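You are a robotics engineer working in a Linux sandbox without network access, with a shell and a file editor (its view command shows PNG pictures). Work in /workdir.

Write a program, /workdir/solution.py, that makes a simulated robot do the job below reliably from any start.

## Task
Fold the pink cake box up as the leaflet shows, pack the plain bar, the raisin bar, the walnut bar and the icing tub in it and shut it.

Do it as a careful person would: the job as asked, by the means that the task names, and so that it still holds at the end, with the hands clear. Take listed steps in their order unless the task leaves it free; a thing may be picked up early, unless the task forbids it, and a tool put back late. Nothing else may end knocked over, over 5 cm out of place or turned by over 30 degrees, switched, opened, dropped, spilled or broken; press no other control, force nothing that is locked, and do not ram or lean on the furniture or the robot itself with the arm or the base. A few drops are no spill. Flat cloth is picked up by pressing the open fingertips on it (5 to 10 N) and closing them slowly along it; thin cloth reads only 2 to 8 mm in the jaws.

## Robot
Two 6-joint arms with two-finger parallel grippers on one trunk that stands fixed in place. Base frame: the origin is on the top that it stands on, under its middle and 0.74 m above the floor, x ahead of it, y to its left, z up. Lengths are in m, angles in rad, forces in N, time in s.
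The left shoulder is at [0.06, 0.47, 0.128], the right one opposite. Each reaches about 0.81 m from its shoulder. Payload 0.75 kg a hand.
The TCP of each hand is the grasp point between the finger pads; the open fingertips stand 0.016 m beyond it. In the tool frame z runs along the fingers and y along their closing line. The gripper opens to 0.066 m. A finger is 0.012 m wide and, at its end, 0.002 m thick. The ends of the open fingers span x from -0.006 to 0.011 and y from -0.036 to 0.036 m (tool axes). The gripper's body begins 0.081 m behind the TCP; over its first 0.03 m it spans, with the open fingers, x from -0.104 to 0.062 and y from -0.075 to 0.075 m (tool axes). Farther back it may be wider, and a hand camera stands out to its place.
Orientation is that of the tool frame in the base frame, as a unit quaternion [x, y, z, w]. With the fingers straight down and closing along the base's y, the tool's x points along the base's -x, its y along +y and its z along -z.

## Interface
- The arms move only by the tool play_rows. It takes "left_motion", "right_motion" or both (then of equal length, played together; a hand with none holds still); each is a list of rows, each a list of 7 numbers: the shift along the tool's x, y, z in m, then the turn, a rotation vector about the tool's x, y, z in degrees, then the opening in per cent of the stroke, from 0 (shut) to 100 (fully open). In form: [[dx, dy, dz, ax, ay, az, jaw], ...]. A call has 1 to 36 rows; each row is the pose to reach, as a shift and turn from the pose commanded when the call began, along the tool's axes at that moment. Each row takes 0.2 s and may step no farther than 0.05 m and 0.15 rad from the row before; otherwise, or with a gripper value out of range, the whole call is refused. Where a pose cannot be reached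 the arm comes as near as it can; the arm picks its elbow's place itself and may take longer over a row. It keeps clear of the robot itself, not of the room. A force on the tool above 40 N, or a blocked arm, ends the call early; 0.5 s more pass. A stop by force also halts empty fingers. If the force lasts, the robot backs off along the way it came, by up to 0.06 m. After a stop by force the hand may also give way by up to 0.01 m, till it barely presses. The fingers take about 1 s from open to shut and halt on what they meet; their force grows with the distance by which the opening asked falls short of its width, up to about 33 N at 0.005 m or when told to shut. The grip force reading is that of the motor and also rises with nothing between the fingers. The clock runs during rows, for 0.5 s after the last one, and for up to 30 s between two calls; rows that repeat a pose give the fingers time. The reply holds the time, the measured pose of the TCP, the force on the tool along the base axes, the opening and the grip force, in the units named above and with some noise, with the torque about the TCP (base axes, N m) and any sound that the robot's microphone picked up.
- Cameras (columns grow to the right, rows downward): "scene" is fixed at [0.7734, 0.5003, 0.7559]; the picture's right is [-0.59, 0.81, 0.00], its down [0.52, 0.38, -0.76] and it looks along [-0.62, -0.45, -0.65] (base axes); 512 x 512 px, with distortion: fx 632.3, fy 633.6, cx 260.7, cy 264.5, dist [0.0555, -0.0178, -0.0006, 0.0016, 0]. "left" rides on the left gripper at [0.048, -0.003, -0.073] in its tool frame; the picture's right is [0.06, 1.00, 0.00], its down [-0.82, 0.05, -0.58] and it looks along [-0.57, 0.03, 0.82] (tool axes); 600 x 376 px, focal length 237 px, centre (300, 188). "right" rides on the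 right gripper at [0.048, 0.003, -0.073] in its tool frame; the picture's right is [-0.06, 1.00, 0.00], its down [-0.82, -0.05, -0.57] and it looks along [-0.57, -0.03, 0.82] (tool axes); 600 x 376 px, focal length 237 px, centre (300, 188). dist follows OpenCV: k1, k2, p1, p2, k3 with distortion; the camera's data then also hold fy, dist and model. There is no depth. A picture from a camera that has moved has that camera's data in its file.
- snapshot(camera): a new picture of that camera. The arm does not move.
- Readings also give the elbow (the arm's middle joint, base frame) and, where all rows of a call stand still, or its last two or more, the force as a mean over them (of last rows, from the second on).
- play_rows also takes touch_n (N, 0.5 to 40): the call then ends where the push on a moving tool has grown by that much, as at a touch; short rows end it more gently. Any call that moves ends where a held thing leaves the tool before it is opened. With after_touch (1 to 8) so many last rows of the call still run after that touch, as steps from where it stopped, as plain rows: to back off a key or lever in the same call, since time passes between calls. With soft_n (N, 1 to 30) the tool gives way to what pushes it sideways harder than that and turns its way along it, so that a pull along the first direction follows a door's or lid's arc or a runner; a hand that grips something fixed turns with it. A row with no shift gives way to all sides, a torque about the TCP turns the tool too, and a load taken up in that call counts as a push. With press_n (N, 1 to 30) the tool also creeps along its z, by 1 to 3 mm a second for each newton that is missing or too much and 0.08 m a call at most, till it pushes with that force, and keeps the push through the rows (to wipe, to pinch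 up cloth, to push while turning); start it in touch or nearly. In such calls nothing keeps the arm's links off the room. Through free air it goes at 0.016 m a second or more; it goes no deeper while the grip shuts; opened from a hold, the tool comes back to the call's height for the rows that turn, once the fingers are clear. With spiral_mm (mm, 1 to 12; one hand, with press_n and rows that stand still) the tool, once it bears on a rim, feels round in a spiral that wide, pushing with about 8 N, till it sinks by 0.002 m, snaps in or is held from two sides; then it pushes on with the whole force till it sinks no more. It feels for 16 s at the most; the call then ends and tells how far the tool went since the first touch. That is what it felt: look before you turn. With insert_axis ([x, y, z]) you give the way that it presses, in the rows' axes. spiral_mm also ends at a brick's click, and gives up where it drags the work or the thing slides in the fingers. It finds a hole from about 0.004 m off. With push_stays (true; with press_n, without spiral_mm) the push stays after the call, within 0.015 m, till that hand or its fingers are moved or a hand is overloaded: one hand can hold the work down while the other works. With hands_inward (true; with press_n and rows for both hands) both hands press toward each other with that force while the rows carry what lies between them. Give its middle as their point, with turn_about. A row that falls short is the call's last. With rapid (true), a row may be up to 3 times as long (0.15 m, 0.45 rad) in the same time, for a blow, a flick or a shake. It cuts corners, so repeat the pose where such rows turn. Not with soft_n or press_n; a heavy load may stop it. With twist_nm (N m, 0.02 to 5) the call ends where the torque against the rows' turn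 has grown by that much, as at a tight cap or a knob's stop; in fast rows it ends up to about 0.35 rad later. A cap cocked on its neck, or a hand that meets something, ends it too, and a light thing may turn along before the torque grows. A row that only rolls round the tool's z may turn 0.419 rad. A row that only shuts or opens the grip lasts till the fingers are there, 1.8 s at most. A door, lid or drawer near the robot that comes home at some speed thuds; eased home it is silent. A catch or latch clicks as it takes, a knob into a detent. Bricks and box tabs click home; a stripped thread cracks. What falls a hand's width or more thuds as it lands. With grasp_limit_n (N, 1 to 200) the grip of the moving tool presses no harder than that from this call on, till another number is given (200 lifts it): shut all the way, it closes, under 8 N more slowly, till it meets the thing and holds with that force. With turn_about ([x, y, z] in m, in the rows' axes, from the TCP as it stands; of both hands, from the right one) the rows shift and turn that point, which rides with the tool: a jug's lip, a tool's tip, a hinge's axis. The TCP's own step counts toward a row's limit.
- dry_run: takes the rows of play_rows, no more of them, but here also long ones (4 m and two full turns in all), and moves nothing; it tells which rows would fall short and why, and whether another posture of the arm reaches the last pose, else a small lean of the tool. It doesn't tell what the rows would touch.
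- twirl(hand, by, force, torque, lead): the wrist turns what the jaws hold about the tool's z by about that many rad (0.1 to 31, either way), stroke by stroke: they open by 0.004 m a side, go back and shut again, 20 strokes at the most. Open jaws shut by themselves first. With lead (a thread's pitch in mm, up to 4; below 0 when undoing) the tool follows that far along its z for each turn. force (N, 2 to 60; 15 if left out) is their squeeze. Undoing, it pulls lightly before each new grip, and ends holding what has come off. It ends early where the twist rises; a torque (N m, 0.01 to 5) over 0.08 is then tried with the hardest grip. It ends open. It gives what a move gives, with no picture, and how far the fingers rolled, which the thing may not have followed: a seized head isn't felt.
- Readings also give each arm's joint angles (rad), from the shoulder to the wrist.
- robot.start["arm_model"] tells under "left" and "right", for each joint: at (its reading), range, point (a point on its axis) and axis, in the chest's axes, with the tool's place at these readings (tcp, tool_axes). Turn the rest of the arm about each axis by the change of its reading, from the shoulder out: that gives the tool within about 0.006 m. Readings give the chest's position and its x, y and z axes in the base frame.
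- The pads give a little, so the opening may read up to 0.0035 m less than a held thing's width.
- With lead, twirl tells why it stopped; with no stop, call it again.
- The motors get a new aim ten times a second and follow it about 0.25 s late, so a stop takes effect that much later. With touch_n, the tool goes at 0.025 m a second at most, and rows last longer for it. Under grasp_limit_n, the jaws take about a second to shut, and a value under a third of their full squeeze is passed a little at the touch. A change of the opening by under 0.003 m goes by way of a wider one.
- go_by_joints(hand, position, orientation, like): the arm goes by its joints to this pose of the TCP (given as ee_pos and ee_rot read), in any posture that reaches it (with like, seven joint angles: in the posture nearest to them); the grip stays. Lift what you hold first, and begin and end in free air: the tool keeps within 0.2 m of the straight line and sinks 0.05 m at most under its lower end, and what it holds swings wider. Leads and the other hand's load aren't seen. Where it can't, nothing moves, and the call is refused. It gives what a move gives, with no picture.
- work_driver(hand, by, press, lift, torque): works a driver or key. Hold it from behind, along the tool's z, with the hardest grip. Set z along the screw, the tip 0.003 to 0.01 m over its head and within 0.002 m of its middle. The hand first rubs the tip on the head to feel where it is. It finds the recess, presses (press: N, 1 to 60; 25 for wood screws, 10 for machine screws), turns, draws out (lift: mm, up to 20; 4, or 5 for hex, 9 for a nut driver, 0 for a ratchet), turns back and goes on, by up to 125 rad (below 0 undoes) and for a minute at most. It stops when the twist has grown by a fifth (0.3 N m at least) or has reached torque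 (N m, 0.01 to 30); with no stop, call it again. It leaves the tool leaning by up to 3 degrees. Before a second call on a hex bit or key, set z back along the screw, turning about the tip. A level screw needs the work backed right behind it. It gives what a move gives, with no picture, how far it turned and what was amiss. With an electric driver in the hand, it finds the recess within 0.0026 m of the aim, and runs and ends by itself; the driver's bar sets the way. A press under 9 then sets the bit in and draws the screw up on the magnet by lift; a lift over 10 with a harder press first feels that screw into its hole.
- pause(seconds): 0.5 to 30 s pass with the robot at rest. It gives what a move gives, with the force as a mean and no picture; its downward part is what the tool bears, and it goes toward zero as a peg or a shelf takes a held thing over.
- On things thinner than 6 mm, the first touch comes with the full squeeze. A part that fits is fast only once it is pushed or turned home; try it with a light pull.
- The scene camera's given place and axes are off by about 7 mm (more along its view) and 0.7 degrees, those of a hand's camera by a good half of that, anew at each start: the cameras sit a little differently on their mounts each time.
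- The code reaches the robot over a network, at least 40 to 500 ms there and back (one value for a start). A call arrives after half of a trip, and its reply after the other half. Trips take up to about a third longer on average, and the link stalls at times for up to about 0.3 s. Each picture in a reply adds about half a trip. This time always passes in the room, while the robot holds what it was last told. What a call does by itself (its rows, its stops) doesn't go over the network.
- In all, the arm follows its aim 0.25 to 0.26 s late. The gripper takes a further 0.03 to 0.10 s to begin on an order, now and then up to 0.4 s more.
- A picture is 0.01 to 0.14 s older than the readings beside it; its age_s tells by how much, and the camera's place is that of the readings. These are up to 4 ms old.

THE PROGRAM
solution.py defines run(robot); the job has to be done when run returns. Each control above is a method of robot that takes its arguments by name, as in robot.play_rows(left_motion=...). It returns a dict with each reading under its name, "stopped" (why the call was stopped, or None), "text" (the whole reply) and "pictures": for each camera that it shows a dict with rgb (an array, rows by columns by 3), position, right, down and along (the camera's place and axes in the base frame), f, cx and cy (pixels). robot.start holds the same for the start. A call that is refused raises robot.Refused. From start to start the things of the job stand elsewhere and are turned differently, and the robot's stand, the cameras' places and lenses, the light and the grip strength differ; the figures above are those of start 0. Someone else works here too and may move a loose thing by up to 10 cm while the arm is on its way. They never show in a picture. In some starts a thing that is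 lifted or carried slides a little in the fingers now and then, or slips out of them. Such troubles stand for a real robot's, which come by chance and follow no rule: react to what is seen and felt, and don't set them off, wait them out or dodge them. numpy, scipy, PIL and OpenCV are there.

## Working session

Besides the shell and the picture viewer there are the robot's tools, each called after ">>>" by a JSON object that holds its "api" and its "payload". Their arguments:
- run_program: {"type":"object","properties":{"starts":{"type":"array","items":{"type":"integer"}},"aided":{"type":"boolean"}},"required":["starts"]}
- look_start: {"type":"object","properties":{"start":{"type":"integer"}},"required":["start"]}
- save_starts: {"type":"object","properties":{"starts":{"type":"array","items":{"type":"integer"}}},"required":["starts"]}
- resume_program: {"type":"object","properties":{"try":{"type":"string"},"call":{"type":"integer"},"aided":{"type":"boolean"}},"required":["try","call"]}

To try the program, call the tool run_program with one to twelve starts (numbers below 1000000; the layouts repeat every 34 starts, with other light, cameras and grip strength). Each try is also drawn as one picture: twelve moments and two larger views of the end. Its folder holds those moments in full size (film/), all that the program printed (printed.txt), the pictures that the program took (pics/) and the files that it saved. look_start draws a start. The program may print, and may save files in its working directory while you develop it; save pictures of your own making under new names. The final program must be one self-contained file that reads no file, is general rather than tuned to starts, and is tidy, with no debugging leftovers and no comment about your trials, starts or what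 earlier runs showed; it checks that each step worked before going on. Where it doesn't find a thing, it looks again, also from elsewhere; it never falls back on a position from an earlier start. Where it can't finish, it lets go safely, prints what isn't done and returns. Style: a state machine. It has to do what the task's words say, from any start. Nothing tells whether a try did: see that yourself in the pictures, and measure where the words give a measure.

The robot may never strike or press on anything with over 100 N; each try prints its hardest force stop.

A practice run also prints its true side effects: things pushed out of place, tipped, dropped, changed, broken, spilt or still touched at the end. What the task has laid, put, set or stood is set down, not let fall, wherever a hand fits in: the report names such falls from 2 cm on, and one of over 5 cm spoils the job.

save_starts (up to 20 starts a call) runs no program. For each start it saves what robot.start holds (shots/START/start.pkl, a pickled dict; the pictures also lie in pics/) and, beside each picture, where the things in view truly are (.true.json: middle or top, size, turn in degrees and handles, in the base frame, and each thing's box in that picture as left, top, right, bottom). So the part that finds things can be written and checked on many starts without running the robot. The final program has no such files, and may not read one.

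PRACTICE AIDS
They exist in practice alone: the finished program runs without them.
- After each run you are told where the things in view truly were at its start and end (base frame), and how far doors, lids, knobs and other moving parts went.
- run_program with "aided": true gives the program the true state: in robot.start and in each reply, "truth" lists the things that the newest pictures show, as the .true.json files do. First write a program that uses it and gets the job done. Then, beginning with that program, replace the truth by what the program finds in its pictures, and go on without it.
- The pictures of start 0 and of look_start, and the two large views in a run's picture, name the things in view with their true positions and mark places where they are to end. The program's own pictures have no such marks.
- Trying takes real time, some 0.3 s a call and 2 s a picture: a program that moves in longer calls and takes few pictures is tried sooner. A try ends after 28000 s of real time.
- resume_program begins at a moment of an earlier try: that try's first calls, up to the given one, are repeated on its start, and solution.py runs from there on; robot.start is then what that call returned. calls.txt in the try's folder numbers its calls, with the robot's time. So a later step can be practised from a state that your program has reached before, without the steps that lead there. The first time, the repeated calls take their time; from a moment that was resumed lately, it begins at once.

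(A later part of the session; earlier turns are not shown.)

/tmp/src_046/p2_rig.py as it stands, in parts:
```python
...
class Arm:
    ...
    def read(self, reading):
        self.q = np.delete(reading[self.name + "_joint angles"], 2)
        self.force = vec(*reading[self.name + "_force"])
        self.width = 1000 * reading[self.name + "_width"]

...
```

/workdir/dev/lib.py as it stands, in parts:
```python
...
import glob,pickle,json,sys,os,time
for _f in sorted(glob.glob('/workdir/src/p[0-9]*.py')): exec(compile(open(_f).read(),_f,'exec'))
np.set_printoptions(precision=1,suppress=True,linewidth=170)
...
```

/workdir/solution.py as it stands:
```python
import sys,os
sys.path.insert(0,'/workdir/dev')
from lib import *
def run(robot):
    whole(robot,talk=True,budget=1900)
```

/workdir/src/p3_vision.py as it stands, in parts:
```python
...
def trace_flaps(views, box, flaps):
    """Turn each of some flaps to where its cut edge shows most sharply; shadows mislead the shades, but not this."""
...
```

```bash
cd /workdir; cat src/p6_steps.py
```

```text
# ---------------------------------------------------------------- the steps

SLOTS = {"plain bar": (-20, -41), "raisin bar": (-20, 41), "walnut bar": (16, -36), "icing tub": (22, 42)}
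SIDE_ROLL = ((10, 0), (25, 0), (40, 10), (48, 17), (55, 25), (62, 35), (68, 45), (72, 55), (76, 65), (78, 75), (80, 85),
             (83, 97), (85, 105))  # outer wall, and top and inner wall together


class Steps(Looks):
    """Each step is one attempt; it notes in self.bends the angles that it means to leave the creases at."""

    def __init__(self, robot):
        super().__init__(robot)
        self.bends = {}
        self.packed = {}  # the things in the box, in its frame

    def drag(self, goal):
        """Slide the blank to a place with a fingertip on each side wall."""
        start, arms = self.box.place, list(self.arms.values())
        way = goal - start

        def free(side, x, y):
            ends = [Box(*end).at(x, y * side, 0) for end in (start, goal)]
            return all(end[0] < self.edge - 15 and np.hypot(*end[:2]) > 140
                       and np.hypot(end[0] - 60, end[1] - 470 * side) > 240 for end in ends)

        flat = self.box.angles["back"] < 20
        options = [(x, y) for y in range(142, 20, -12) for x in ((-6, 45, -45) if flat else (10, -6))]
        spots = {side: next((xy for xy in options if free(side, *xy)), (-6, 20)) for side in SIDES}

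        def spot(side, place):
            return Box(*place).at(spots[side][0], spots[side][1] * side, 8)

        def attitude(side, place):
            return Box(*place).axes @ (facing(side, 0, 68) if flat else facing(side, 30, 62))

        for side in SIDES:
            self.enter(side, (spot(side, start), attitude(side, start), 0), (0, 25, 100))
            self.rig.pin(self.arms[side], 10)
        lead = {arm: arm.pose(arm.aim)[0] - spot(arm.side, start) for arm in arms}
        shares = np.linspace(0, 1, int(np.hypot(*way[:2]) / 5 + abs(way[2]) / 2) + 3)[1:]
        places = [start + way * vec(min(k / 0.7, 1), min(k / 0.7, 1), max(k - 0.2, 0) / 0.8) for k in shares]
        self.rig.press({arm: arm.line([(spot(arm.side, place) + lead[arm], attitude(arm.side, place))
                                       for place in places], 50) for arm in arms}, 10)
        for _ in range(3):
            misses = {arm: (spot(arm.side, goal) - arm.pose()[0]) * (1, 1, 0) for arm in arms}
            if max(map(np.linalg.norm, misses.values())) < 3:
                break
            self.rig.press({arm: arm.line([(arm.pose(arm.aim)[0] + misses[arm],), (None,)], 4) for arm in arms}, 10)
        self.box = Box(*goal, self.box.angles)
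        for side in SIDES:
            self.release(side)

    def slide_tray(self, side, goal):
        """Slide the tray to a place by a finished side wall."""
        def grip(jaw):
            return self.station(side, (0, 93.5, 38), (0, 86, 90), jaw)

        self.enter(side, grip(44), (0, 0, 70))
        self.follow(side, [grip(0)] * 3)
        self.box = Box(*goal, self.box.angles)
        self.follow(side, [grip(0)], 8, 3)
        self.follow(side, [grip(30)] * 2)
        self.leave(side, (0, 0, 30), (0, 20, 110))

    def back_wall(self, more):
        """Tip the blank over the table's edge, slip a finger under the lid, raise it, grip it and overbend the wall."""
        def spatula(wall, lid, jaw):
            point = (ramp(wall, (10, 55), (-131, -145)), ramp(wall, (10, 55), (77, 71)), -jaw / 60)
            attitude = (ramp(wall, (15, 70), (8, -33)), ramp(wall, (15, 60), (30, 0)), ramp(wall, (5, 55), (-50, -90)))
            return self.station(RIGHT, point, attitude, jaw, "lid", {"back": wall, "lid": lid}, (0, 0, -1))

        def under(x, y):
            return self.station(RIGHT, (x, y, 9.5), (10, 28.5, -52), STROKE, finger=(0, 0, -1))

        def fold(wall):
            force = vec(sin(wall), 0, cos(wall)) * ramp(wall, (80, 110, 150), (3.5, 5.5, 8))
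            return self.pushing(RIGHT, spatula(wall, min(82 - wall, 0), 0), force)

        wall, lid = self.box.angles["back"], self.box.angles["lid"]
        self.bends = {"back": 83, "lid": -40} | {("back ear", side): -24 for side in SIDES}
        if wall < 20:
            tipping = self.station(LEFT, (99, -72, -13), (10, 54, 0))
            self.enter(LEFT, self.station(LEFT, (102, -72, 10), (10, 54, 0)), (0, 20, 70))
            self.follow(LEFT, [tipping], 2.5)
            self.bear(LEFT, tipping[0] + UP, -UP)
            self.note("seesaw")
            self.enter(RIGHT, under(-133, 135), (0, 0, 120), -1)
            self.follow(RIGHT, [under(-131, 78)], 10)
            self.note("under")
            self.leave(LEFT, (0, 0, 18), (0, 0, 60))
            self.hold(LEFT, 24, 5, (30, 52, 0), 26)
            self.glance()
            self.note("held")
            self.follow(RIGHT, [spatula(angle, 0, 60) for angle in range(20, 71, 10)])
        else:
            self.hold(LEFT, 24, 5, (30, 52, 0), 26)
            tip, hand, _ = spatula(wall, lid, 0)
            aside = self.mirrored(RIGHT, (sin(wall + lid), 0, cos(wall + lid))) * np.clip(self.box.angles["wing", RIGHT] / 3, -8, 8)
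            self.enter(RIGHT, (tip + aside, hand, STROKE), (-15, 76, 17), -1)
            self.follow(RIGHT, [spatula(wall, lid, 0)] * 3)
        self.follow(RIGHT, [spatula(75, 0, 4 * (wall < 20))] + [spatula(75, 0, 0)] * 4)
        self.note("gripped")
        if self.arms[RIGHT].width < 0.5:
            raise Setback("the lid is not between the fingers")
        with self.straining():
            self.follow(RIGHT, [fold(angle) for angle in np.linspace(80, 148, 8)])
            self.bear(RIGHT, spatula(159, -77, 0)[0], -UP)
            self.rig.pause(16 + 6 * more)
        self.note("overbent", {"back": 157, "lid": -75})
        self.follow(RIGHT, [spatula(angle, 81 - angle, 0) for angle in (145, 130, 115, 100)]
                    + [self.station(RIGHT, (-145, 71, 0), (-33, 0, -90), 44, "lid", {"back": 94, "lid": -26})])
        self.leave(RIGHT, (-8, 35, 8), (-18, 80, 18), (0, 80, 130))
        self.release(LEFT)

    def front_wall(self, deepest):
        """Come up under the front wall where it hangs over the edge, and push it over."""
        def push(angle):
            radius = ramp(angle, (10, 90), (52, 44))
            gap = ramp(angle, (90, 140), (5, 1.5))
            point = (61 + radius * cos(angle) + gap * sin(angle), 15, 1 + radius * sin(angle) - gap * cos(angle))
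            return self.station(RIGHT, point, (45, ramp(angle, (90, 160), (40, 55)), 0))

        self.bends = {"front": 91} | {("front ear", side): -18 for side in SIDES}
        self.hold(LEFT, -18, 55, (15, 54, 0))
        self.enter(RIGHT, self.station(RIGHT, (135, 15, -18), (45, 40, 0)))
        self.follow(RIGHT, [self.station(RIGHT, (114, 15, -14), (45, 40, 0))] + [push(a) for a in range(15, 76, 15)])
        with self.straining():
            self.track(RIGHT, [push(angle) for angle in (90, 105, 120, 133, 143)], limit=16)
            self.bear(RIGHT, push(deepest)[0], (-sin(deepest), 0, cos(deepest)))
            self.rig.pause(15)
        self.note("overbent", {"front": 152})
        self.follow(RIGHT, [push(a) for a in range(140, 79, -15)])
        self.leave(RIGHT, (15, 10, 10), (30, 30, 80))
        self.release(LEFT)

    def ears(self, side, walls, deepest):
        """Sweep each ear round with one finger while the other keeps its wall upright."""
        def meet(angle, gap=0.0):
            heading, overlap = 30 * (end < 0), ramp(angle, (-40, 0), (19, 11))
            x = 62.5 + gap - 56.5 * sin(angle) + overlap * (0.52 + heading / 50) + 35 * cos(min(self.box.angles[wall], 91))
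            return self.station(side, (end * x, 93.5 + 56.5 * cos(angle) - overlap, 22), (heading, 33, 0))

        def sweep(angle, outside=None):
            heading, radius = ramp(angle, (0, 90), (30, 14)) * (end < 0), ramp(angle, (0, 90, 150), (44, 38, 32))
            x, y = 61 - radius * sin(angle) + 3 * max(cos(angle), 0), 93.5 + radius * cos(angle) + 3 * sin(angle)
            outside = outside or ramp(angle, (15, 75, 110 + heading, 140 + heading / 2), (55, 84, 84, 64))
            jaw = (outside - x) * cos(heading) + max(93.5 - y, 0) * sin(heading)
            return self.station(side, (end * x, y, 22), (heading, 33, 0), np.clip(jaw, 0, STROKE), finger=(-end, 0, 0))

        self.bends = {(wall + " ear", side): 87 for wall in walls}
        self.hold(-side, -8, 25, (20, 62, 0), 26)
        for wall in walls:
            end, start = 1 if wall == "front" else -1, min(self.box.angles[wall + " ear", side] - 4, 0)
            self.enter(side, meet(start, 14), (14, 34, 48))
            self.follow(side, [meet(angle) for angle in np.linspace(start, 0, 4)]
                        + [sweep(angle) for angle in range(15, 121, 15)], 10)
            lead = self.track(side, [sweep(min(angle, deepest)) for angle in (130, 140, 148, deepest, deepest)])
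            self.rig.pause(2)
            self.note("swept")
            self.track(side, [sweep(138, 59), sweep(130, 56), sweep(130, 55)], lead * 0.5)
            self.note("squared")
            self.follow(side, [sweep(120, 62), sweep(105, 66), sweep(90, 72)], 12)
            self.leave(side, (0, 30, 5), (10, 50, 75))
        self.release(-side)

    def side_wall(self, side):
        """Come up under the inner wall's overhanging corner, roll it over the ears and pinch it to the outer wall."""
        def roll(outer, fold):
            angles = {("outer", side): outer, ("top", side): fold / 2, ("inner", side): fold / 2}
            x, radius = ramp(outer, (15, 65), (49, 0)), ramp(fold, (0, 70, 105, 150), (45, 43, 40, 46))
            point = self.on_panel(side, ("inner", side), (x, 157.7 + radius, -3), angles)
            attitude = (ramp(outer, (15, 65), (15, 0)), ramp(outer + fold, (30, 180, 240), (40, 66, 87)), 90)
            outside = ramp(fold, (85, 97, 120, 170), (116, 104, 101, 98))
            jaw = min((outside - point[1]) / sin(attitude[1]), 60) if fold >= 85 else ramp(fold, (20, 55), (0, 60))
            return self.station(side, point, attitude, max(jaw, 0) * (outer > 50), finger=(0, -1, 0))

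        def prop(outer):
            point = (0, 96 + 40 * cos(outer) + 4 * sin(outer), 40 * sin(outer) - 4 * cos(outer))
            return self.station(side, point, (0, ramp(outer, (40, 88), (26, 50)), 90), STROKE, finger=(0, 1, 0))

        def astride(z, jaw):
            return self.station(side, (0, 93, z), (0, 87, 90), jaw)

        arm, outer, self.bends = self.arms[side], self.box.angles["outer", side], rolled_angles(side)
        self.hold(-side, -8, 25, (10, 63, 90))
        if outer < 25:
            self.enter(side, self.station(side, (51, 232, -20), (15, 40, 90)))
            self.follow(side, [self.station(side, (50, 205, -18), (15, 40, 90))] + [roll(*a) for a in SIDE_ROLL[:3]])
            path = SIDE_ROLL[3:]
        else:
            self.enter(side, prop(min(outer, 80) - 14), (0, 60, 35))
            self.track(side, [prop(angle) for angle in np.linspace(min(outer, 80), 88, 4)])
            self.note("propped", {("outer", side): 85})
            path = SIDE_ROLL[-2:]
        lead = self.track(side, [roll(*stage) for stage in path])
        self.note("level", {("outer", side): 85, ("top", side): 52, ("inner", side): 52})
        for rise in (2, 3, 4):  # the fingers rise as they pinch, which lifts the tabs over the floor
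            self.track(side, [roll(*stage) for stage in ((86, 115), (87, 130), (88, 145), (89, 160))], lead)
            with self.straining():
                self.follow(side, [astride(13, 14)] + [astride(13 + rise * k, 0) for k in range(5)])
            self.note("pinched", {("outer", side): 90, ("top", side): 75, ("inner", side): 105})
            if arm.width < 8.5:
                with self.straining():
                    self.rig.play({arm: arm.still(2)}, False, grasp_limit_n=12)
                    self.rig.pin(arm, 24)
                self.note("pulled down")
                self.rig.move(arm, (*arm.pose(), 30), (None,), grasp_limit_n=200)
                break
            self.follow(side, [roll(89, 160), roll(87, 135), roll(86, 115)])
            lead = (0, 0, 0)
        self.note("open")
        self.leave(side, (0, 0, 52), (0, 50, 110))
        self.release(-side)

    def latch(self, side):
        """Press on a rolled wall's ridge, so that its tabs click into the floor."""
        self.enter(side, self.station(side, (-8, 90, 66), (0, 88, 0), 20), (0, 10, 60))
        self.rig.pin(self.arms[side], 26)
        self.note("pressed")
        self.release(side)

    def wing(self, side, more):
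        """Grip a wing and twist it in, then sweep it on with one finger and pinch it toward the lid."""
        def twist(angle, jaw, back=0.0, lid=-15):
            point = (-200 - back * cos(15), 118 + back * sin(15), 0)
            leaning, upright = (self.station(side, point, (-75, 0, -90), jaw, ("wing", side),
                                             {"lid": tilt, ("wing", side): angle}) for tilt in (lid, -15))
            return leaning[0], *upright[1:]

        def sweep(angle, lid=-15, gap=0.0, up=0.0):
            x, radius = ramp(angle, (90, 159), (-190, -198)) - up, ramp(angle, (130, 159), (36, 40))
            off = ramp(angle, (90, 159), (5, 1)) + gap
            y, z = 88 + radius * cos(angle) + off * sin(angle), radius * sin(angle) - off * cos(angle)
            lean = 76 * sin(lid + 15)
            return self.fork(side, (x, y, z + lean), (x, min(y, 76) + gap, lean - 1.5 - gap), (0.83, -0.56, 0),
                             "lid", {"lid": -15})

        now, self.bends = max(self.box.angles["wing", side], -42), {("wing", side): 92, "lid": -31}
        self.hold(-side, 18, 15, (0, 72, 90))
        if now < 20:
            self.enter(side, twist(now, 56 if now > -42 else STROKE, 0, self.box.angles["lid"]), (-20, 15, 55))
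            self.follow(side, [twist(now, 0)] * 3)
            self.note("gripped", {"lid": -15})
            self.follow(side, [twist(angle, 0) for angle in range(14, 113, 14)], 9, 7)
            self.rig.pause(2)
            self.follow(side, [twist(90, 0), twist(70, 0), twist(62, 24)], 9, 7)
            self.note("let go", {("wing", side): 60})
            self.rig.move(self.arms[side], twist(62, 24, 42), sweep(50, -30, 22, 40), sweep(50, -30, 16))
        else:
            self.enter(side, sweep(50, -30, 16), (-20, 25, 55))
        self.follow(side, [sweep(50, -30, 6), sweep(55, -20)])
        self.track(side, [sweep(angle) for angle in (62, 76, 90, 105, 120, 135, 147, 156 + more)])
        self.note("pinched", {("wing", side): 156})
        self.rig.pause(6)
        self.follow(side, [sweep(135, -28), sweep(110, -38), sweep(85, -40, 12)], 12)
        self.leave(side, (-5, 30, 15), (-10, 70, 70))
        self.release(-side)

    def pick(self, name, again):
        """Go down to a thing, looking at it anew on the way, and grip it; gives the hand's lean."""
        arm, width = self.arms[LEFT], 46 if name == TUB else 40

        def lean():
            return ramp(np.hypot(thing.place[0] - 60, thing.place[1] - 470), (120, 150), (12, 0))

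        def over(height):
            return thing.place + height * UP, tool(thing.heading, 90 + lean())

        thing = self.seek(name)
        if name == TUB:
            thing = thing._replace(heading=(-90, -130, -70)[again % 3])
        for _ in range(5):
            self.rig.swing(arm, arm.posture(*over(75)), STROKE)
            thing, off = self.spot(name, thing)
            if off < 20:
                self.rig.reach(arm, (*over(30), width + (20, 12)[again % 2]))
                thing, off = self.spot(name, thing)
                if off < 6:
                    break
                self.rig.move(arm, (arm.pose()[0] + 45 * UP,))
        else:
            raise Setback(f"the {name} does not lie still")
        self.rig.reach(arm, over(4 if again < 2 else 1.5), step=6)  # it may have fallen from the board to the table
        self.rig.move(arm, (None, None, 0), grasp_limit_n=20)
        self.note("gripped")
        if abs(arm.width - width + 1) > 5:
            raise Setback(f"the {name} is not between the fingers")
        return lean()

    def put_back(self, tip, hand):
        """Set what the left hand holds down where it was taken from."""
        arm = self.arms[LEFT]
        self.rig.move(arm, (arm.pose()[0] * (1, 1, 0) + 80 * UP,), (tip * (1, 1, 0) + 80 * UP, hand), (tip + 20 * UP,))
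        self.rig.move(arm, (tip,), step=4)

    def pack(self, name, again):
        """Carry a thing into the box, onto its floor or onto what has strayed into its place.

        Those of the back row are then nudged up to the back wall.
        """
        arm, (x, y) = self.arms[LEFT], SLOTS[name]
        lean, width, taken_from = self.pick(name, again), arm.width, arm.pose()

        def at(x, z, tilt, jaw=0.0):
            hand = self.box.axes @ ry(np.radians(tilt)) @ tool(0 if name == TUB else -90, 90 + lean)
            return self.box.at(x, y, z), hand, jaw

        def in_the_way(other, thing):
            length, (dx, dy, _) = 0 if other == TUB else 18, np.abs(thing.place - (x, y, 0))
            return dx < 36 + length * abs(cos(thing.heading)) and dy < 50 + length * abs(sin(thing.heading))

        base = 20 * any(in_the_way(*item) for item in self.packed.items())
        tilt = 0 if base or name == TUB else 8 if x < 0 else -4
        self.rig.laden = True
        try:
            low = 44 if self.box.own(taken_from[0])[1] > 140 else 80
            self.rig.move(arm, (taken_from[0] * (1, 1, 0) + low * UP,), step=10)
            self.rig.move(arm, (self.box.at(15, 165, low), at(0, 0, 0)[1]), (self.box.at(15, 155, 78),),
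                          (self.box.at(15, 60, 78),), at(x, 72, tilt), at(x, 36 + base, tilt))
            self.rig.reach(arm, at(x, 14 + base, tilt), step=8)
        except Setback:
            if arm.width > width - 8:
                self.put_back(*taken_from)
            raise
        finally:
            self.rig.laden = False
        self.note("low")
        self.rig.move(arm, at(x, 6 + base + abs(tilt) / 3, tilt), step=4)
        self.rig.move(arm, (None, None, width + 8), (None,), grasp_limit_n=200)
        self.note("open")
        if tilt > 0:
            self.follow(LEFT, [at(x + 2, 20, 22, width + 8), at(-39, 22, 26, width + 4)], 5)
            self.rig.move(arm, at(-28, 36, 22, width), at(0, 90, 4, width), step=12)
        else:
            self.rig.move(arm, at(x, 35 + base, tilt, width + 8), at(x, 90, 0, width + 8), step=12)
        self.rig.move(arm, (self.box.at(20, 150, 105), at(0, 0, 0)[1]), step=30)

    def back_up(self):
        """Stand the left fingertips against the back wall."""
        def behind(gap):
            return self.station(LEFT, (-66 - gap, 38, 26), (-52, 48, -165))

        self.enter(LEFT, behind(20), (-10, 110, 60))
        self.rig.reach(self.arms[LEFT], behind(0), step=5)

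    def back_off(self):
        self.leave(LEFT, (-18, 10, 8), (-30, 120, 70))

    def crease(self):
        """Grip the tuck by its corner and roll it and the lid forward, which creases both."""
        def grip(lid, tuck, jaw=0.0):
            return self.station(RIGHT, (-272, 67, 0), (-15, 0, -90), jaw, "tuck", {"lid": lid, "tuck": tuck})

        start = vec(self.box.angles["lid"], self.box.angles["tuck"])
        upright, self.bends = np.maximum(start, (14, 12)), {"lid": 17, "tuck": 46}
        self.enter(RIGHT, grip(*start, 62), (0, 50, 15), -1)
        self.follow(RIGHT, [grip(*start)] * 3)
        self.note("gripped")
        self.follow(RIGHT, [grip(*angles) for angles in np.linspace(start, upright, 5)], 12, 6)
        self.note("half", {"lid": 14, "tuck": 12})
        self.back_up()
        self.follow(RIGHT, [grip(*angles) for angles in np.linspace(upright, (52, 84), 7)], 9, 6)
        self.note("rolled", {"lid": 52, "tuck": 84})
        self.rig.pause(3)
        self.follow(RIGHT, [grip(42, 70), grip(33, 56), grip(27, 46), grip(27, 46, 40)], 12, 6)
        self.leave(RIGHT, (0, 35, 0), (0, 70, 60))
        self.back_off()

    def shut(self):
        """Straddle the tuck's crease, bend the tuck in behind the front wall and press the lid home."""
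        def straddle(lid, tuck, push=0.0, off_lid=0.0, off_tuck=0.0, radius=39):
            self.box.place[:2] = self.box.at(self.box.own(self.arms[LEFT].pose()[0])[0] + 69, 0, 0)[:2]
            angles = {"lid": lid, "tuck": tuck}
            on_lid = self.on_panel(RIGHT, "lid", (-220, -32, -2 - off_lid), angles)
            on_tuck = self.on_panel(RIGHT, "tuck", (-238 - radius, -32, -2 - off_tuck), angles)
            way = np.cross((0, 1, 0), unit(on_tuck - on_lid)) - vec(0, 0.6, 0)
            return *self.fork(RIGHT, on_tuck, on_lid, way), -push * sin(lid), 0, -push * cos(lid)

        def go(lead, *stages):
            return self.track(RIGHT, (straddle(*stage) for stage in stages), lead)

        self.bends = {"lid": 92, "tuck": 88}
        self.back_up()
        lid, tuck = self.box.angles["lid"], self.box.angles["tuck"]
        low = np.clip(lid, 50, 57)
        self.enter(RIGHT, straddle(lid, tuck, 0, 10, 10)[:3], (-10, 30, 50))
        lead = go((0, 0, 0), *((angle, tuck, 0, 0, 4) for angle in (lid, (lid + low) / 2, low, low)))
        self.note("lowered", {"lid": 50})
        lead = go(lead, (low, tuck + 8, 1.5, 1), (low, 72, 2.7, 3), (low + 1, 88, 3.6, 3), (low + 2, 101, 4.3, 2))
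        lead = go(lead, (58, 110, 4.7, 1), (62, 111, 4.7), (66, 111, 4.7))
        self.note("entering", {"lid": 66, "tuck": 111})
        lead = go(lead, (70, 109, 4.7, 0, 0, 35), (74, 106, 4, 0, 0, 28), (77, 101, 2, 0, 0, 20))
        self.note("in", {"lid": 77, "tuck": 100})
        lead = go(lead * 0.5, (80, 97, 0, 0, 10, 15), (85, 93, 0, 0, 13, 18), (89, 90, 0, 0, 12, 18), (92, 88, 0, 0, 12, 18))
        self.note("down")
        go(lead, (92, 88, 0, 0, 5, 18), (92, 88, 0, 0, 0, 18))
        self.note("squared")
        self.rig.pause(5)
        self.leave(RIGHT, (12, 0, 16), (15, 30, 100))
        self.back_off()
```

```bash
cd /workdir; cat src/p7_machine.py
```

```text
# ---------------------------------------------------------------- the state machine

LIFTING_PLACE = vec(-52, -100, 25)  # x from the table's edge, y, yaw: the lid is clear of the robot's pole
REGRIPPING_PLACE = vec(-40, -84, 40)
WORKING_PLACE = vec(-30, -95, 0)
PACKING_PLACE = vec(235, -2, 0)  # x from the robot
SIDE_NAMES = {LEFT: "left", RIGHT: "right"}


class Job(Steps):
    """Each state looks at what was last seen, and either makes one more attempt or names the next state."""

    def __init__(self, robot):
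        super().__init__(robot)
        self.troubles = (Setback, robot.Refused)
        self.attempts = Counter()
        self.clicks = Counter()
        self.state = "survey"
        self.states = {"survey": self.state_survey, "back wall": self.state_back_wall,
                       "front wall": self.state_front_wall, "ears": self.state_ears,
                       "side walls": self.state_side_walls, "wings": self.state_wings,
                       "packing": self.state_packing, "shutting": self.state_shutting}

    def run(self):
        try:
            while self.state != "done":
                self.state = self.states[self.state]() or self.state
            print("The box is folded, packed and shut.")
        except Failed as failure:
            self.get_clear()
            names = list(self.states)
            print(f"Giving up: {failure}. Not done: {', '.join(names[names.index(self.state):])}.")

    def get_clear(self):
        for _ in range(3):
            with suppress(*self.troubles):
                self.retreat()
                return

    def tried(self, task, step, *arguments, limit=4):
        """Make one attempt at a task and tell whether it ran through; if not, the hands are drawn clear."""
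        if self.attempts[task] >= limit:
            raise Failed(f"could not {task}")
        self.attempts[task] += 1
        try:
            step(*arguments)
            return True
        except self.troubles as trouble:
            print(f"Trying to {task}: {trouble}")
            self.get_clear()
            return False

    def attempt(self, task, step, *arguments, limit=4):
        """Make one attempt at a task, then look at what came of it."""
        before, self.bends = self.box.bent({}), {}
        self.tried(task, step, *arguments, limit=limit)
        expected = self.box.bent(self.bends)
        while not self.tried("look at the box", self.observe, before, expected):
            pass
        del self.attempts["look at the box"]
        self.note(task, None)

    def short(self, hinge, angle, task):
        """Whether a crease is short of an angle; each repeated attempt lets a little more pass."""
        return self.box.angles[hinge] < angle - 2 * max(self.attempts[task] - 1, 0)

    def astray(self, goal, slack):
        """Whether the box lies off a place by more than a slack at the ends of its side flaps."""
        x, y, yaw = np.abs(self.box.place - goal)
        return x + 205 * sin(yaw) > slack or y > 12

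    def line_up(self, place, slack):
        """Bring the box to a place at the table's edge; tells whether it was there already."""
        goal, task = place + vec(self.edge, 0, 0), f"line the box up for the {self.state}"
        if not self.astray(goal, slack + 1.5 * self.attempts[task]):
            return True
        finished = [side for side in SIDES if self.box.rolled(side)]
        self.attempt(task, *((self.slide_tray, finished[0]) if finished else (self.drag,)), goal, limit=8)
        return False

    def at_packing_place(self):
        if not self.astray(PACKING_PLACE, 24):
            return True
        self.attempt("slide the tray to the things", self.slide_tray, LEFT, PACKING_PLACE, limit=8)
        return False

    def state_survey(self):
        if self.tried("find the blank", self.find) and self.tried("survey the blank", self.survey, limit=3):
            return "back wall"
        return None

    def state_back_wall(self):
        task = "fold the back wall"
        if not self.short("back", 80, task):
            return "front wall"
        if self.line_up(LIFTING_PLACE, 12) if self.box.angles["back"] < 20 else self.line_up(REGRIPPING_PLACE, 20):
            self.attempt(task, self.back_wall, 1.5 * self.attempts[task], limit=6)
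        return None

    def state_front_wall(self):
        task = "fold the front wall"
        if not self.short("front", 86, task):
            return "ears"
        if self.line_up(WORKING_PLACE, 8):
            self.attempt(task, self.front_wall, 153 if self.box.angles["front"] > 65 else 147, limit=5)
        return None

    def state_ears(self):
        for side in SIDES:
            task = f"fold the {SIDE_NAMES[side]} ears"
            walls = [wall for wall in ("front", "back") if self.short((wall + " ear", side), 74, task)]
            if walls:
                if self.line_up(WORKING_PLACE, 25):
                    self.attempt(task, self.ears, side, walls, 154 + 2 * min(self.attempts[task], 3), limit=5)
                return None
        return "side walls"

    def state_side_walls(self):
        """A rolled wall holds only once both of its tabs have been heard to click."""
        for side in SIDES:
            name, clicks = SIDE_NAMES[side], self.rig.clicks
            if self.box.rolled(side):
                if self.clicks[side] >= 2 or self.attempts[f"latch the {name} wall"] >= 3:
                    continue
                self.attempt(f"latch the {name} wall", self.latch, side)
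            else:
                self.clicks[side] = 0
                leaning = [wall for wall in ("front", "back") if self.short(wall, 80, "stand the walls up")]
                if leaning and not self.box.rolled(-side) and self.attempts["stand the walls up"] < 3:
                    self.attempt("stand the walls up", self.ears, -side, leaning, 130)
                elif self.box.angles["outer", side] > 25 or self.line_up(WORKING_PLACE, 9):
                    self.attempt(f"roll the {name} wall", self.side_wall, side, limit=6)
            self.clicks[side] += self.rig.clicks - clicks
            return None
        return "wings"

    def state_wings(self):
        if not all(map(self.box.rolled, SIDES)):
            return "side walls"
        for side in SIDES:
            task = f"fold the {SIDE_NAMES[side]} wing"
            if self.short(("wing", side), 86, task):
                if self.at_packing_place():
                    self.attempt(task, self.wing, side, 4 * (self.box.angles["wing", side] > 70), limit=5)
                return None
        return "packing"

    def state_packing(self):
        if not all(map(self.box.rolled, SIDES)):
            return "side walls"
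        for name in SLOTS:
            if name not in self.packed:
                task = f"pack the {name}"
                if self.at_packing_place():
                    self.attempt(task, self.pack, name, self.attempts[task], limit=6)
                    thing = self.in_box(name)
                    if thing:
                        self.packed[name] = thing
                return None
        return "shutting"

    def state_shutting(self):
        """The lid stays down only while the tuck is caught behind the front wall."""
        angles = self.box.angles
        if angles["lid"] > 85:
            return "done"
        if angles["tuck"] > 30 and angles["lid"] > 5:
            self.attempt("shut the lid", self.shut, limit=5)
        elif angles["lid"] > -20 or self.at_packing_place():
            self.attempt("crease the tuck", self.crease)
        return None


def run(robot):
    Job(robot).run()
```

```bash
cd /workdir
cp solution.py dev/harness.py; ls dev; cat dev/dry.py | head -70; ls runs | tail -14
```

```text
__pycache__
base.py
data.py
dry.py
e1.py
e10.py
e11.py
e2.py
e3.py
e4.py
e5.py
e6.py
e7.py
e8.py
e9.py
ed.py
errfit.py
ex.py
fitcal.py
h.py
h2.py
h3.py
harness.py
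kin.py
lib.py
mk.sh
model.py
ov.py
prof.py
servo.py
servo2.py
show.py
st.py
t.py
t_col.py
t_drag.py
t_dry.py
t_dry2.py
t_edge.py
t_find.py
t_height.py
t_k.py
t_mask.py
t_obs.py
t_park.py
t_scene.py
t_see.py
t_self.py
t_survey.py
t_thing.py
t_tips.py
t_trace.py
t_under.py
xl.py
"""kinematic dry runs with clearances"""
from lib import *
from scipy.spatial import cKDTree,ConvexHull
import model
def cloud(arm,q,jaw):
    ax,pl,tip,H=chain(arm.side,q); G={n:P@H.T+tip for n,P in model.gsurf(round(jaw/3)*3).items()}
    u=unit(pl[3]-pl[2]); F=np.column_stack([u,ax[4],np.cross(u,ax[4])]); G['fore']=FORE@F.T+pl[2]
    return G
FORE=model.surf(model.boxp((0,315),(-28,28),(-22,22)),12)
FLAT={n:model.surf(np.vstack([P-UP+s*.9*UP for s in(1,-1)]),3) for n,P in Box(0,0,0).outlines().items()}
def pancloud(box):
    return {sn(n):FLAT[n]@a.T+t for n,(a,t) in box.frames().items()}
class DryRig(Rig):
    held=2
    def __init__(s,job,edge=365):
        st={}
        for n in('left','right'): st.update({n+'_joint angles':[.2,-.45,0,1.75,0,1.7,0],n+'_force':[0,0,0],n+'_width':.066})
        s.arms={k:Arm(k,st) for k in SIDES}; s.job=job; s.edge=edge; s.scene_pose=None; s.reply={'stopped':None}; s.worst={}; s.calls=0; s.panels=True; s.quiet=False
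    def note(s,k,v):
        if v<s.worst.get(k,(1e9,))[0]: s.worst[k]=(v,s.calls)
    def play(s,rows,free=True,**o):
        s.calls+=1; n=max(map(len,rows.values()))
        pc={k:cKDTree(v) for k,v in pancloud(s.job.box).items()} if s.panels else {}
        low={sn(k):P[:,2].max()<3 for k,P in s.job.box.outlines().items()}
        for k in range(n):
            for a,own in rows.items():
                q,jaw=own[min(k,len(own)-1)]; t0,H0=forward(a.side,a.q); t1,H1=forward(a.side,q)
                s.note('step',50-np.linalg.norm(t1-t0)); s.note('dq',60-np.degrees(abs(q-a.q).max()))
                a.q=a.aim=a.told=q; a.jaw=jaw; a.width=jaw or s.held
                m=np.minimum(q-JOINT_RANGE[:,0],JOINT_RANGE[:,1]-q); s.note(f'{a.name[0]}.q{m.argmin()}',np.degrees(m.min())); s.note(a.name[0]+'.sing',abs(np.degrees(q[4])))
            if k%2 and k<n-1: continue
            C={a:cloud(a,a.q,a.jaw) for a in s.arms.values()}; A,B=C.values(); t=cKDTree(np.vstack(list(B.values())))
            for nm,P in A.items(): s.note('hands.'+nm,t.query(P,distance_upper_bound=60)[0].min())
            for a in rows:
                for nm,P in C[a].items():
                    tag=a.name[0]+'.'+nm
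                    if nm[0]!='f' or nm=='fore' : s.note(tag+'/table',np.where(P[:,0]>s.edge,np.hypot(P[:,0]-s.edge,np.maximum(P[:,2],0)),P[:,2]).min())
                    s.note(tag+'/pole',(np.hypot(P[:,0],P[:,1])-np.where(P[:,2]<100,50,20)).min())
                    if nm!='fore':
                        sh=vec(60,470*a.side,128); u=rz(-a.side*a.q[0])@ry(a.q[1])@UP; t_=np.clip((P-sh)@u,0,300)
                        s.note(a.name[0]+'.SELF',min(np.linalg.norm(P-sh-t_[:,None]*u,axis=1).min(),np.hypot(np.hypot(P[:,0]-60,P[:,1]-sh[1]),np.maximum(P[:,2]-128,0)).min())-110)
                    s.note(tag+'/items',np.hypot(np.maximum(150-P[:,1],0),np.maximum(P[:,2]-np.where(P[:,1]>185,31,10),0)).min())
                    if nm[0]!='f' or nm=='fore' or free:
                        for pn,t in pc.items():
                            if (P.min(0)>t.maxes+20).any() or (P.max(0)<t.mins-20).any(): continue
                            if nm[0]=='f' and nm!='fore' and low[pn]: continue
                            s.note(tag+'/'+pn,t.query(P,distance_upper_bound=20)[0].min())
    def settle(s,*a,**k): pass
    def press(s,rows,force): return s.play(rows,False)
    def swing(s,arm,goal,jaw=None): s.play({arm:arm.sweep(goal,jaw)})
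    def pin(s,arm,force): pass
    def pause(s,t): pass
    def look(s,arm=None): return None
    def report(s,tag,lim=12):
        print(tag,' '.join(f'{k}={v[0]:.0f}@{v[1]}' for k,v in s.worst.items() if v[0]<(lim if not k.startswith(('hands','step')) else 25 if k[0]=='h' else 3))); s.worst={}
    def draw(s,name,views=((0,25),(-90,10),(0,90)),sc=1.0):
        b=s.job.box; o=b.at(0,0,0); G=[{n:(P@chain(a.side,a.q)[3].T+chain(a.side,a.q)[2]-o)@b.axes for n,P in model.grip(a.jaw).items()} for a in s.arms.values()]
        A={n:(P-o)@b.axes for n,P in b.outlines().items()}
        im=np.hstack([model.draw(A,G,v,sc=sc,size=400,mid=(-20,0,70)) for v in views])
        if name: cv2.imwrite(f'/workdir/v/{name}.png',im)
        return im
class DrySpy:
    def __init__(s,j): s.j=j; s.n=0
    def tr(s,*a): pass
    def st(s,*a): pass
    def sync(s): pass
    def mark(s,tag=''): s.j.rig.report(tag)
class DryJob(Job):
    qs=False
    def glance(s): pass
045_start6
045_start9
046_start0
046_start10
046_start14
046_start19
046_start2
046_start23
046_start24
046_start29
046_start3
046_start5
046_start7
046_start8
```

```bash
cd /workdir; cat > dev/build.py <<'E'
"""assembles solution.py from src/"""
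import glob,re,sys,ast
text=''.join(open(f).read().rstrip('\n')+'\n' for f in sorted(glob.glob('/workdir/src/p[0-9]*.py')))
text=re.sub(r'\n    def note\(self, \*words\):\n        pass\n','',text)
text=re.sub(r'(?m)^ *self\.note\(.*\n','',text)
text=re.sub(r'\n+(# -{20,})',r'\n\n\n\1',text)
ast.parse(text)
out=sys.argv[1] if len(sys.argv)>1 else '/workdir/solution.py'
open(out,'w').write(text); print(out,len(text.splitlines()),'lines; long:',sum(len(l)>120 for l in text.splitlines()))
E
python dev/build.py /tmp/sol_test.py; grep -n "note" /tmp/sol_test.py; python -m pyflakes /tmp/sol_test.py 2>&1 | head; cat dev/t_dry2.py | head -40
```

```text
/tmp/sol_test.py 1690 lines; long: 15
1151:    """Each step is one attempt; it notes in self.bends the angles that it means to leave the creases at."""
python3.13: No module named pyflakes
from dry import *
for edge in (300,360):
    print('EDGE',edge)
    tray={'back':86,'front':90,'lid':-32}|rolled_angles(1)|rolled_angles(-1)
    for pl,A in ((vec(130,-150,-33),{}),(vec(250,-30,39),{}),(vec(130,-30,39),{}),(LIFTING_PLACE+(edge,0,0),{'back':83,'lid':-40}),(REGRIPPING_PLACE+(edge,0,0),{'back':60,'lid':-4}),(WORKING_PLACE+(edge,0,-10),tray),(PACKING_PLACE,tray),(PACKING_PLACE+(-57,10,-15),tray|{'lid':15,'tuck':46})):
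        j=dry(edge,A); j.box=Box(*pl,A); j.park(); j.rig.worst={}; j.watch(); j.note('watch'+str(pl))
    j=dry(edge,tray); j.box=Box(*PACKING_PLACE,tray|{('wing',1):91,('wing',-1):91}); j.park()
    for x,y in LOOKOUTS:
        j.rig.swing(j.arms[LEFT],j.viewpoint(LEFT,vec(x,y,20),tool(-90,90),300),STROKE); j.note(f'look{x},{y}')
    for name,p,h in (('plain bar',(270,320,10),-80),('raisin bar',(180,218,10),-100),('walnut bar',(110,320,10),-90),(TUB,(35,320,10),-90)):
      for again in (0,1,2)[:3 if name==TUB else 1]:
        j.park(); j.rig.swing(j.arms[LEFT],j.viewpoint(LEFT,vec(150,270,20),tool(-90,90),300),STROKE)
        j.thing=Thing(vec(*p),h,1); j.rig.held=46 if name==TUB else 39; j.pack(name,again); j.watch(); j.note('packed '+name)
```

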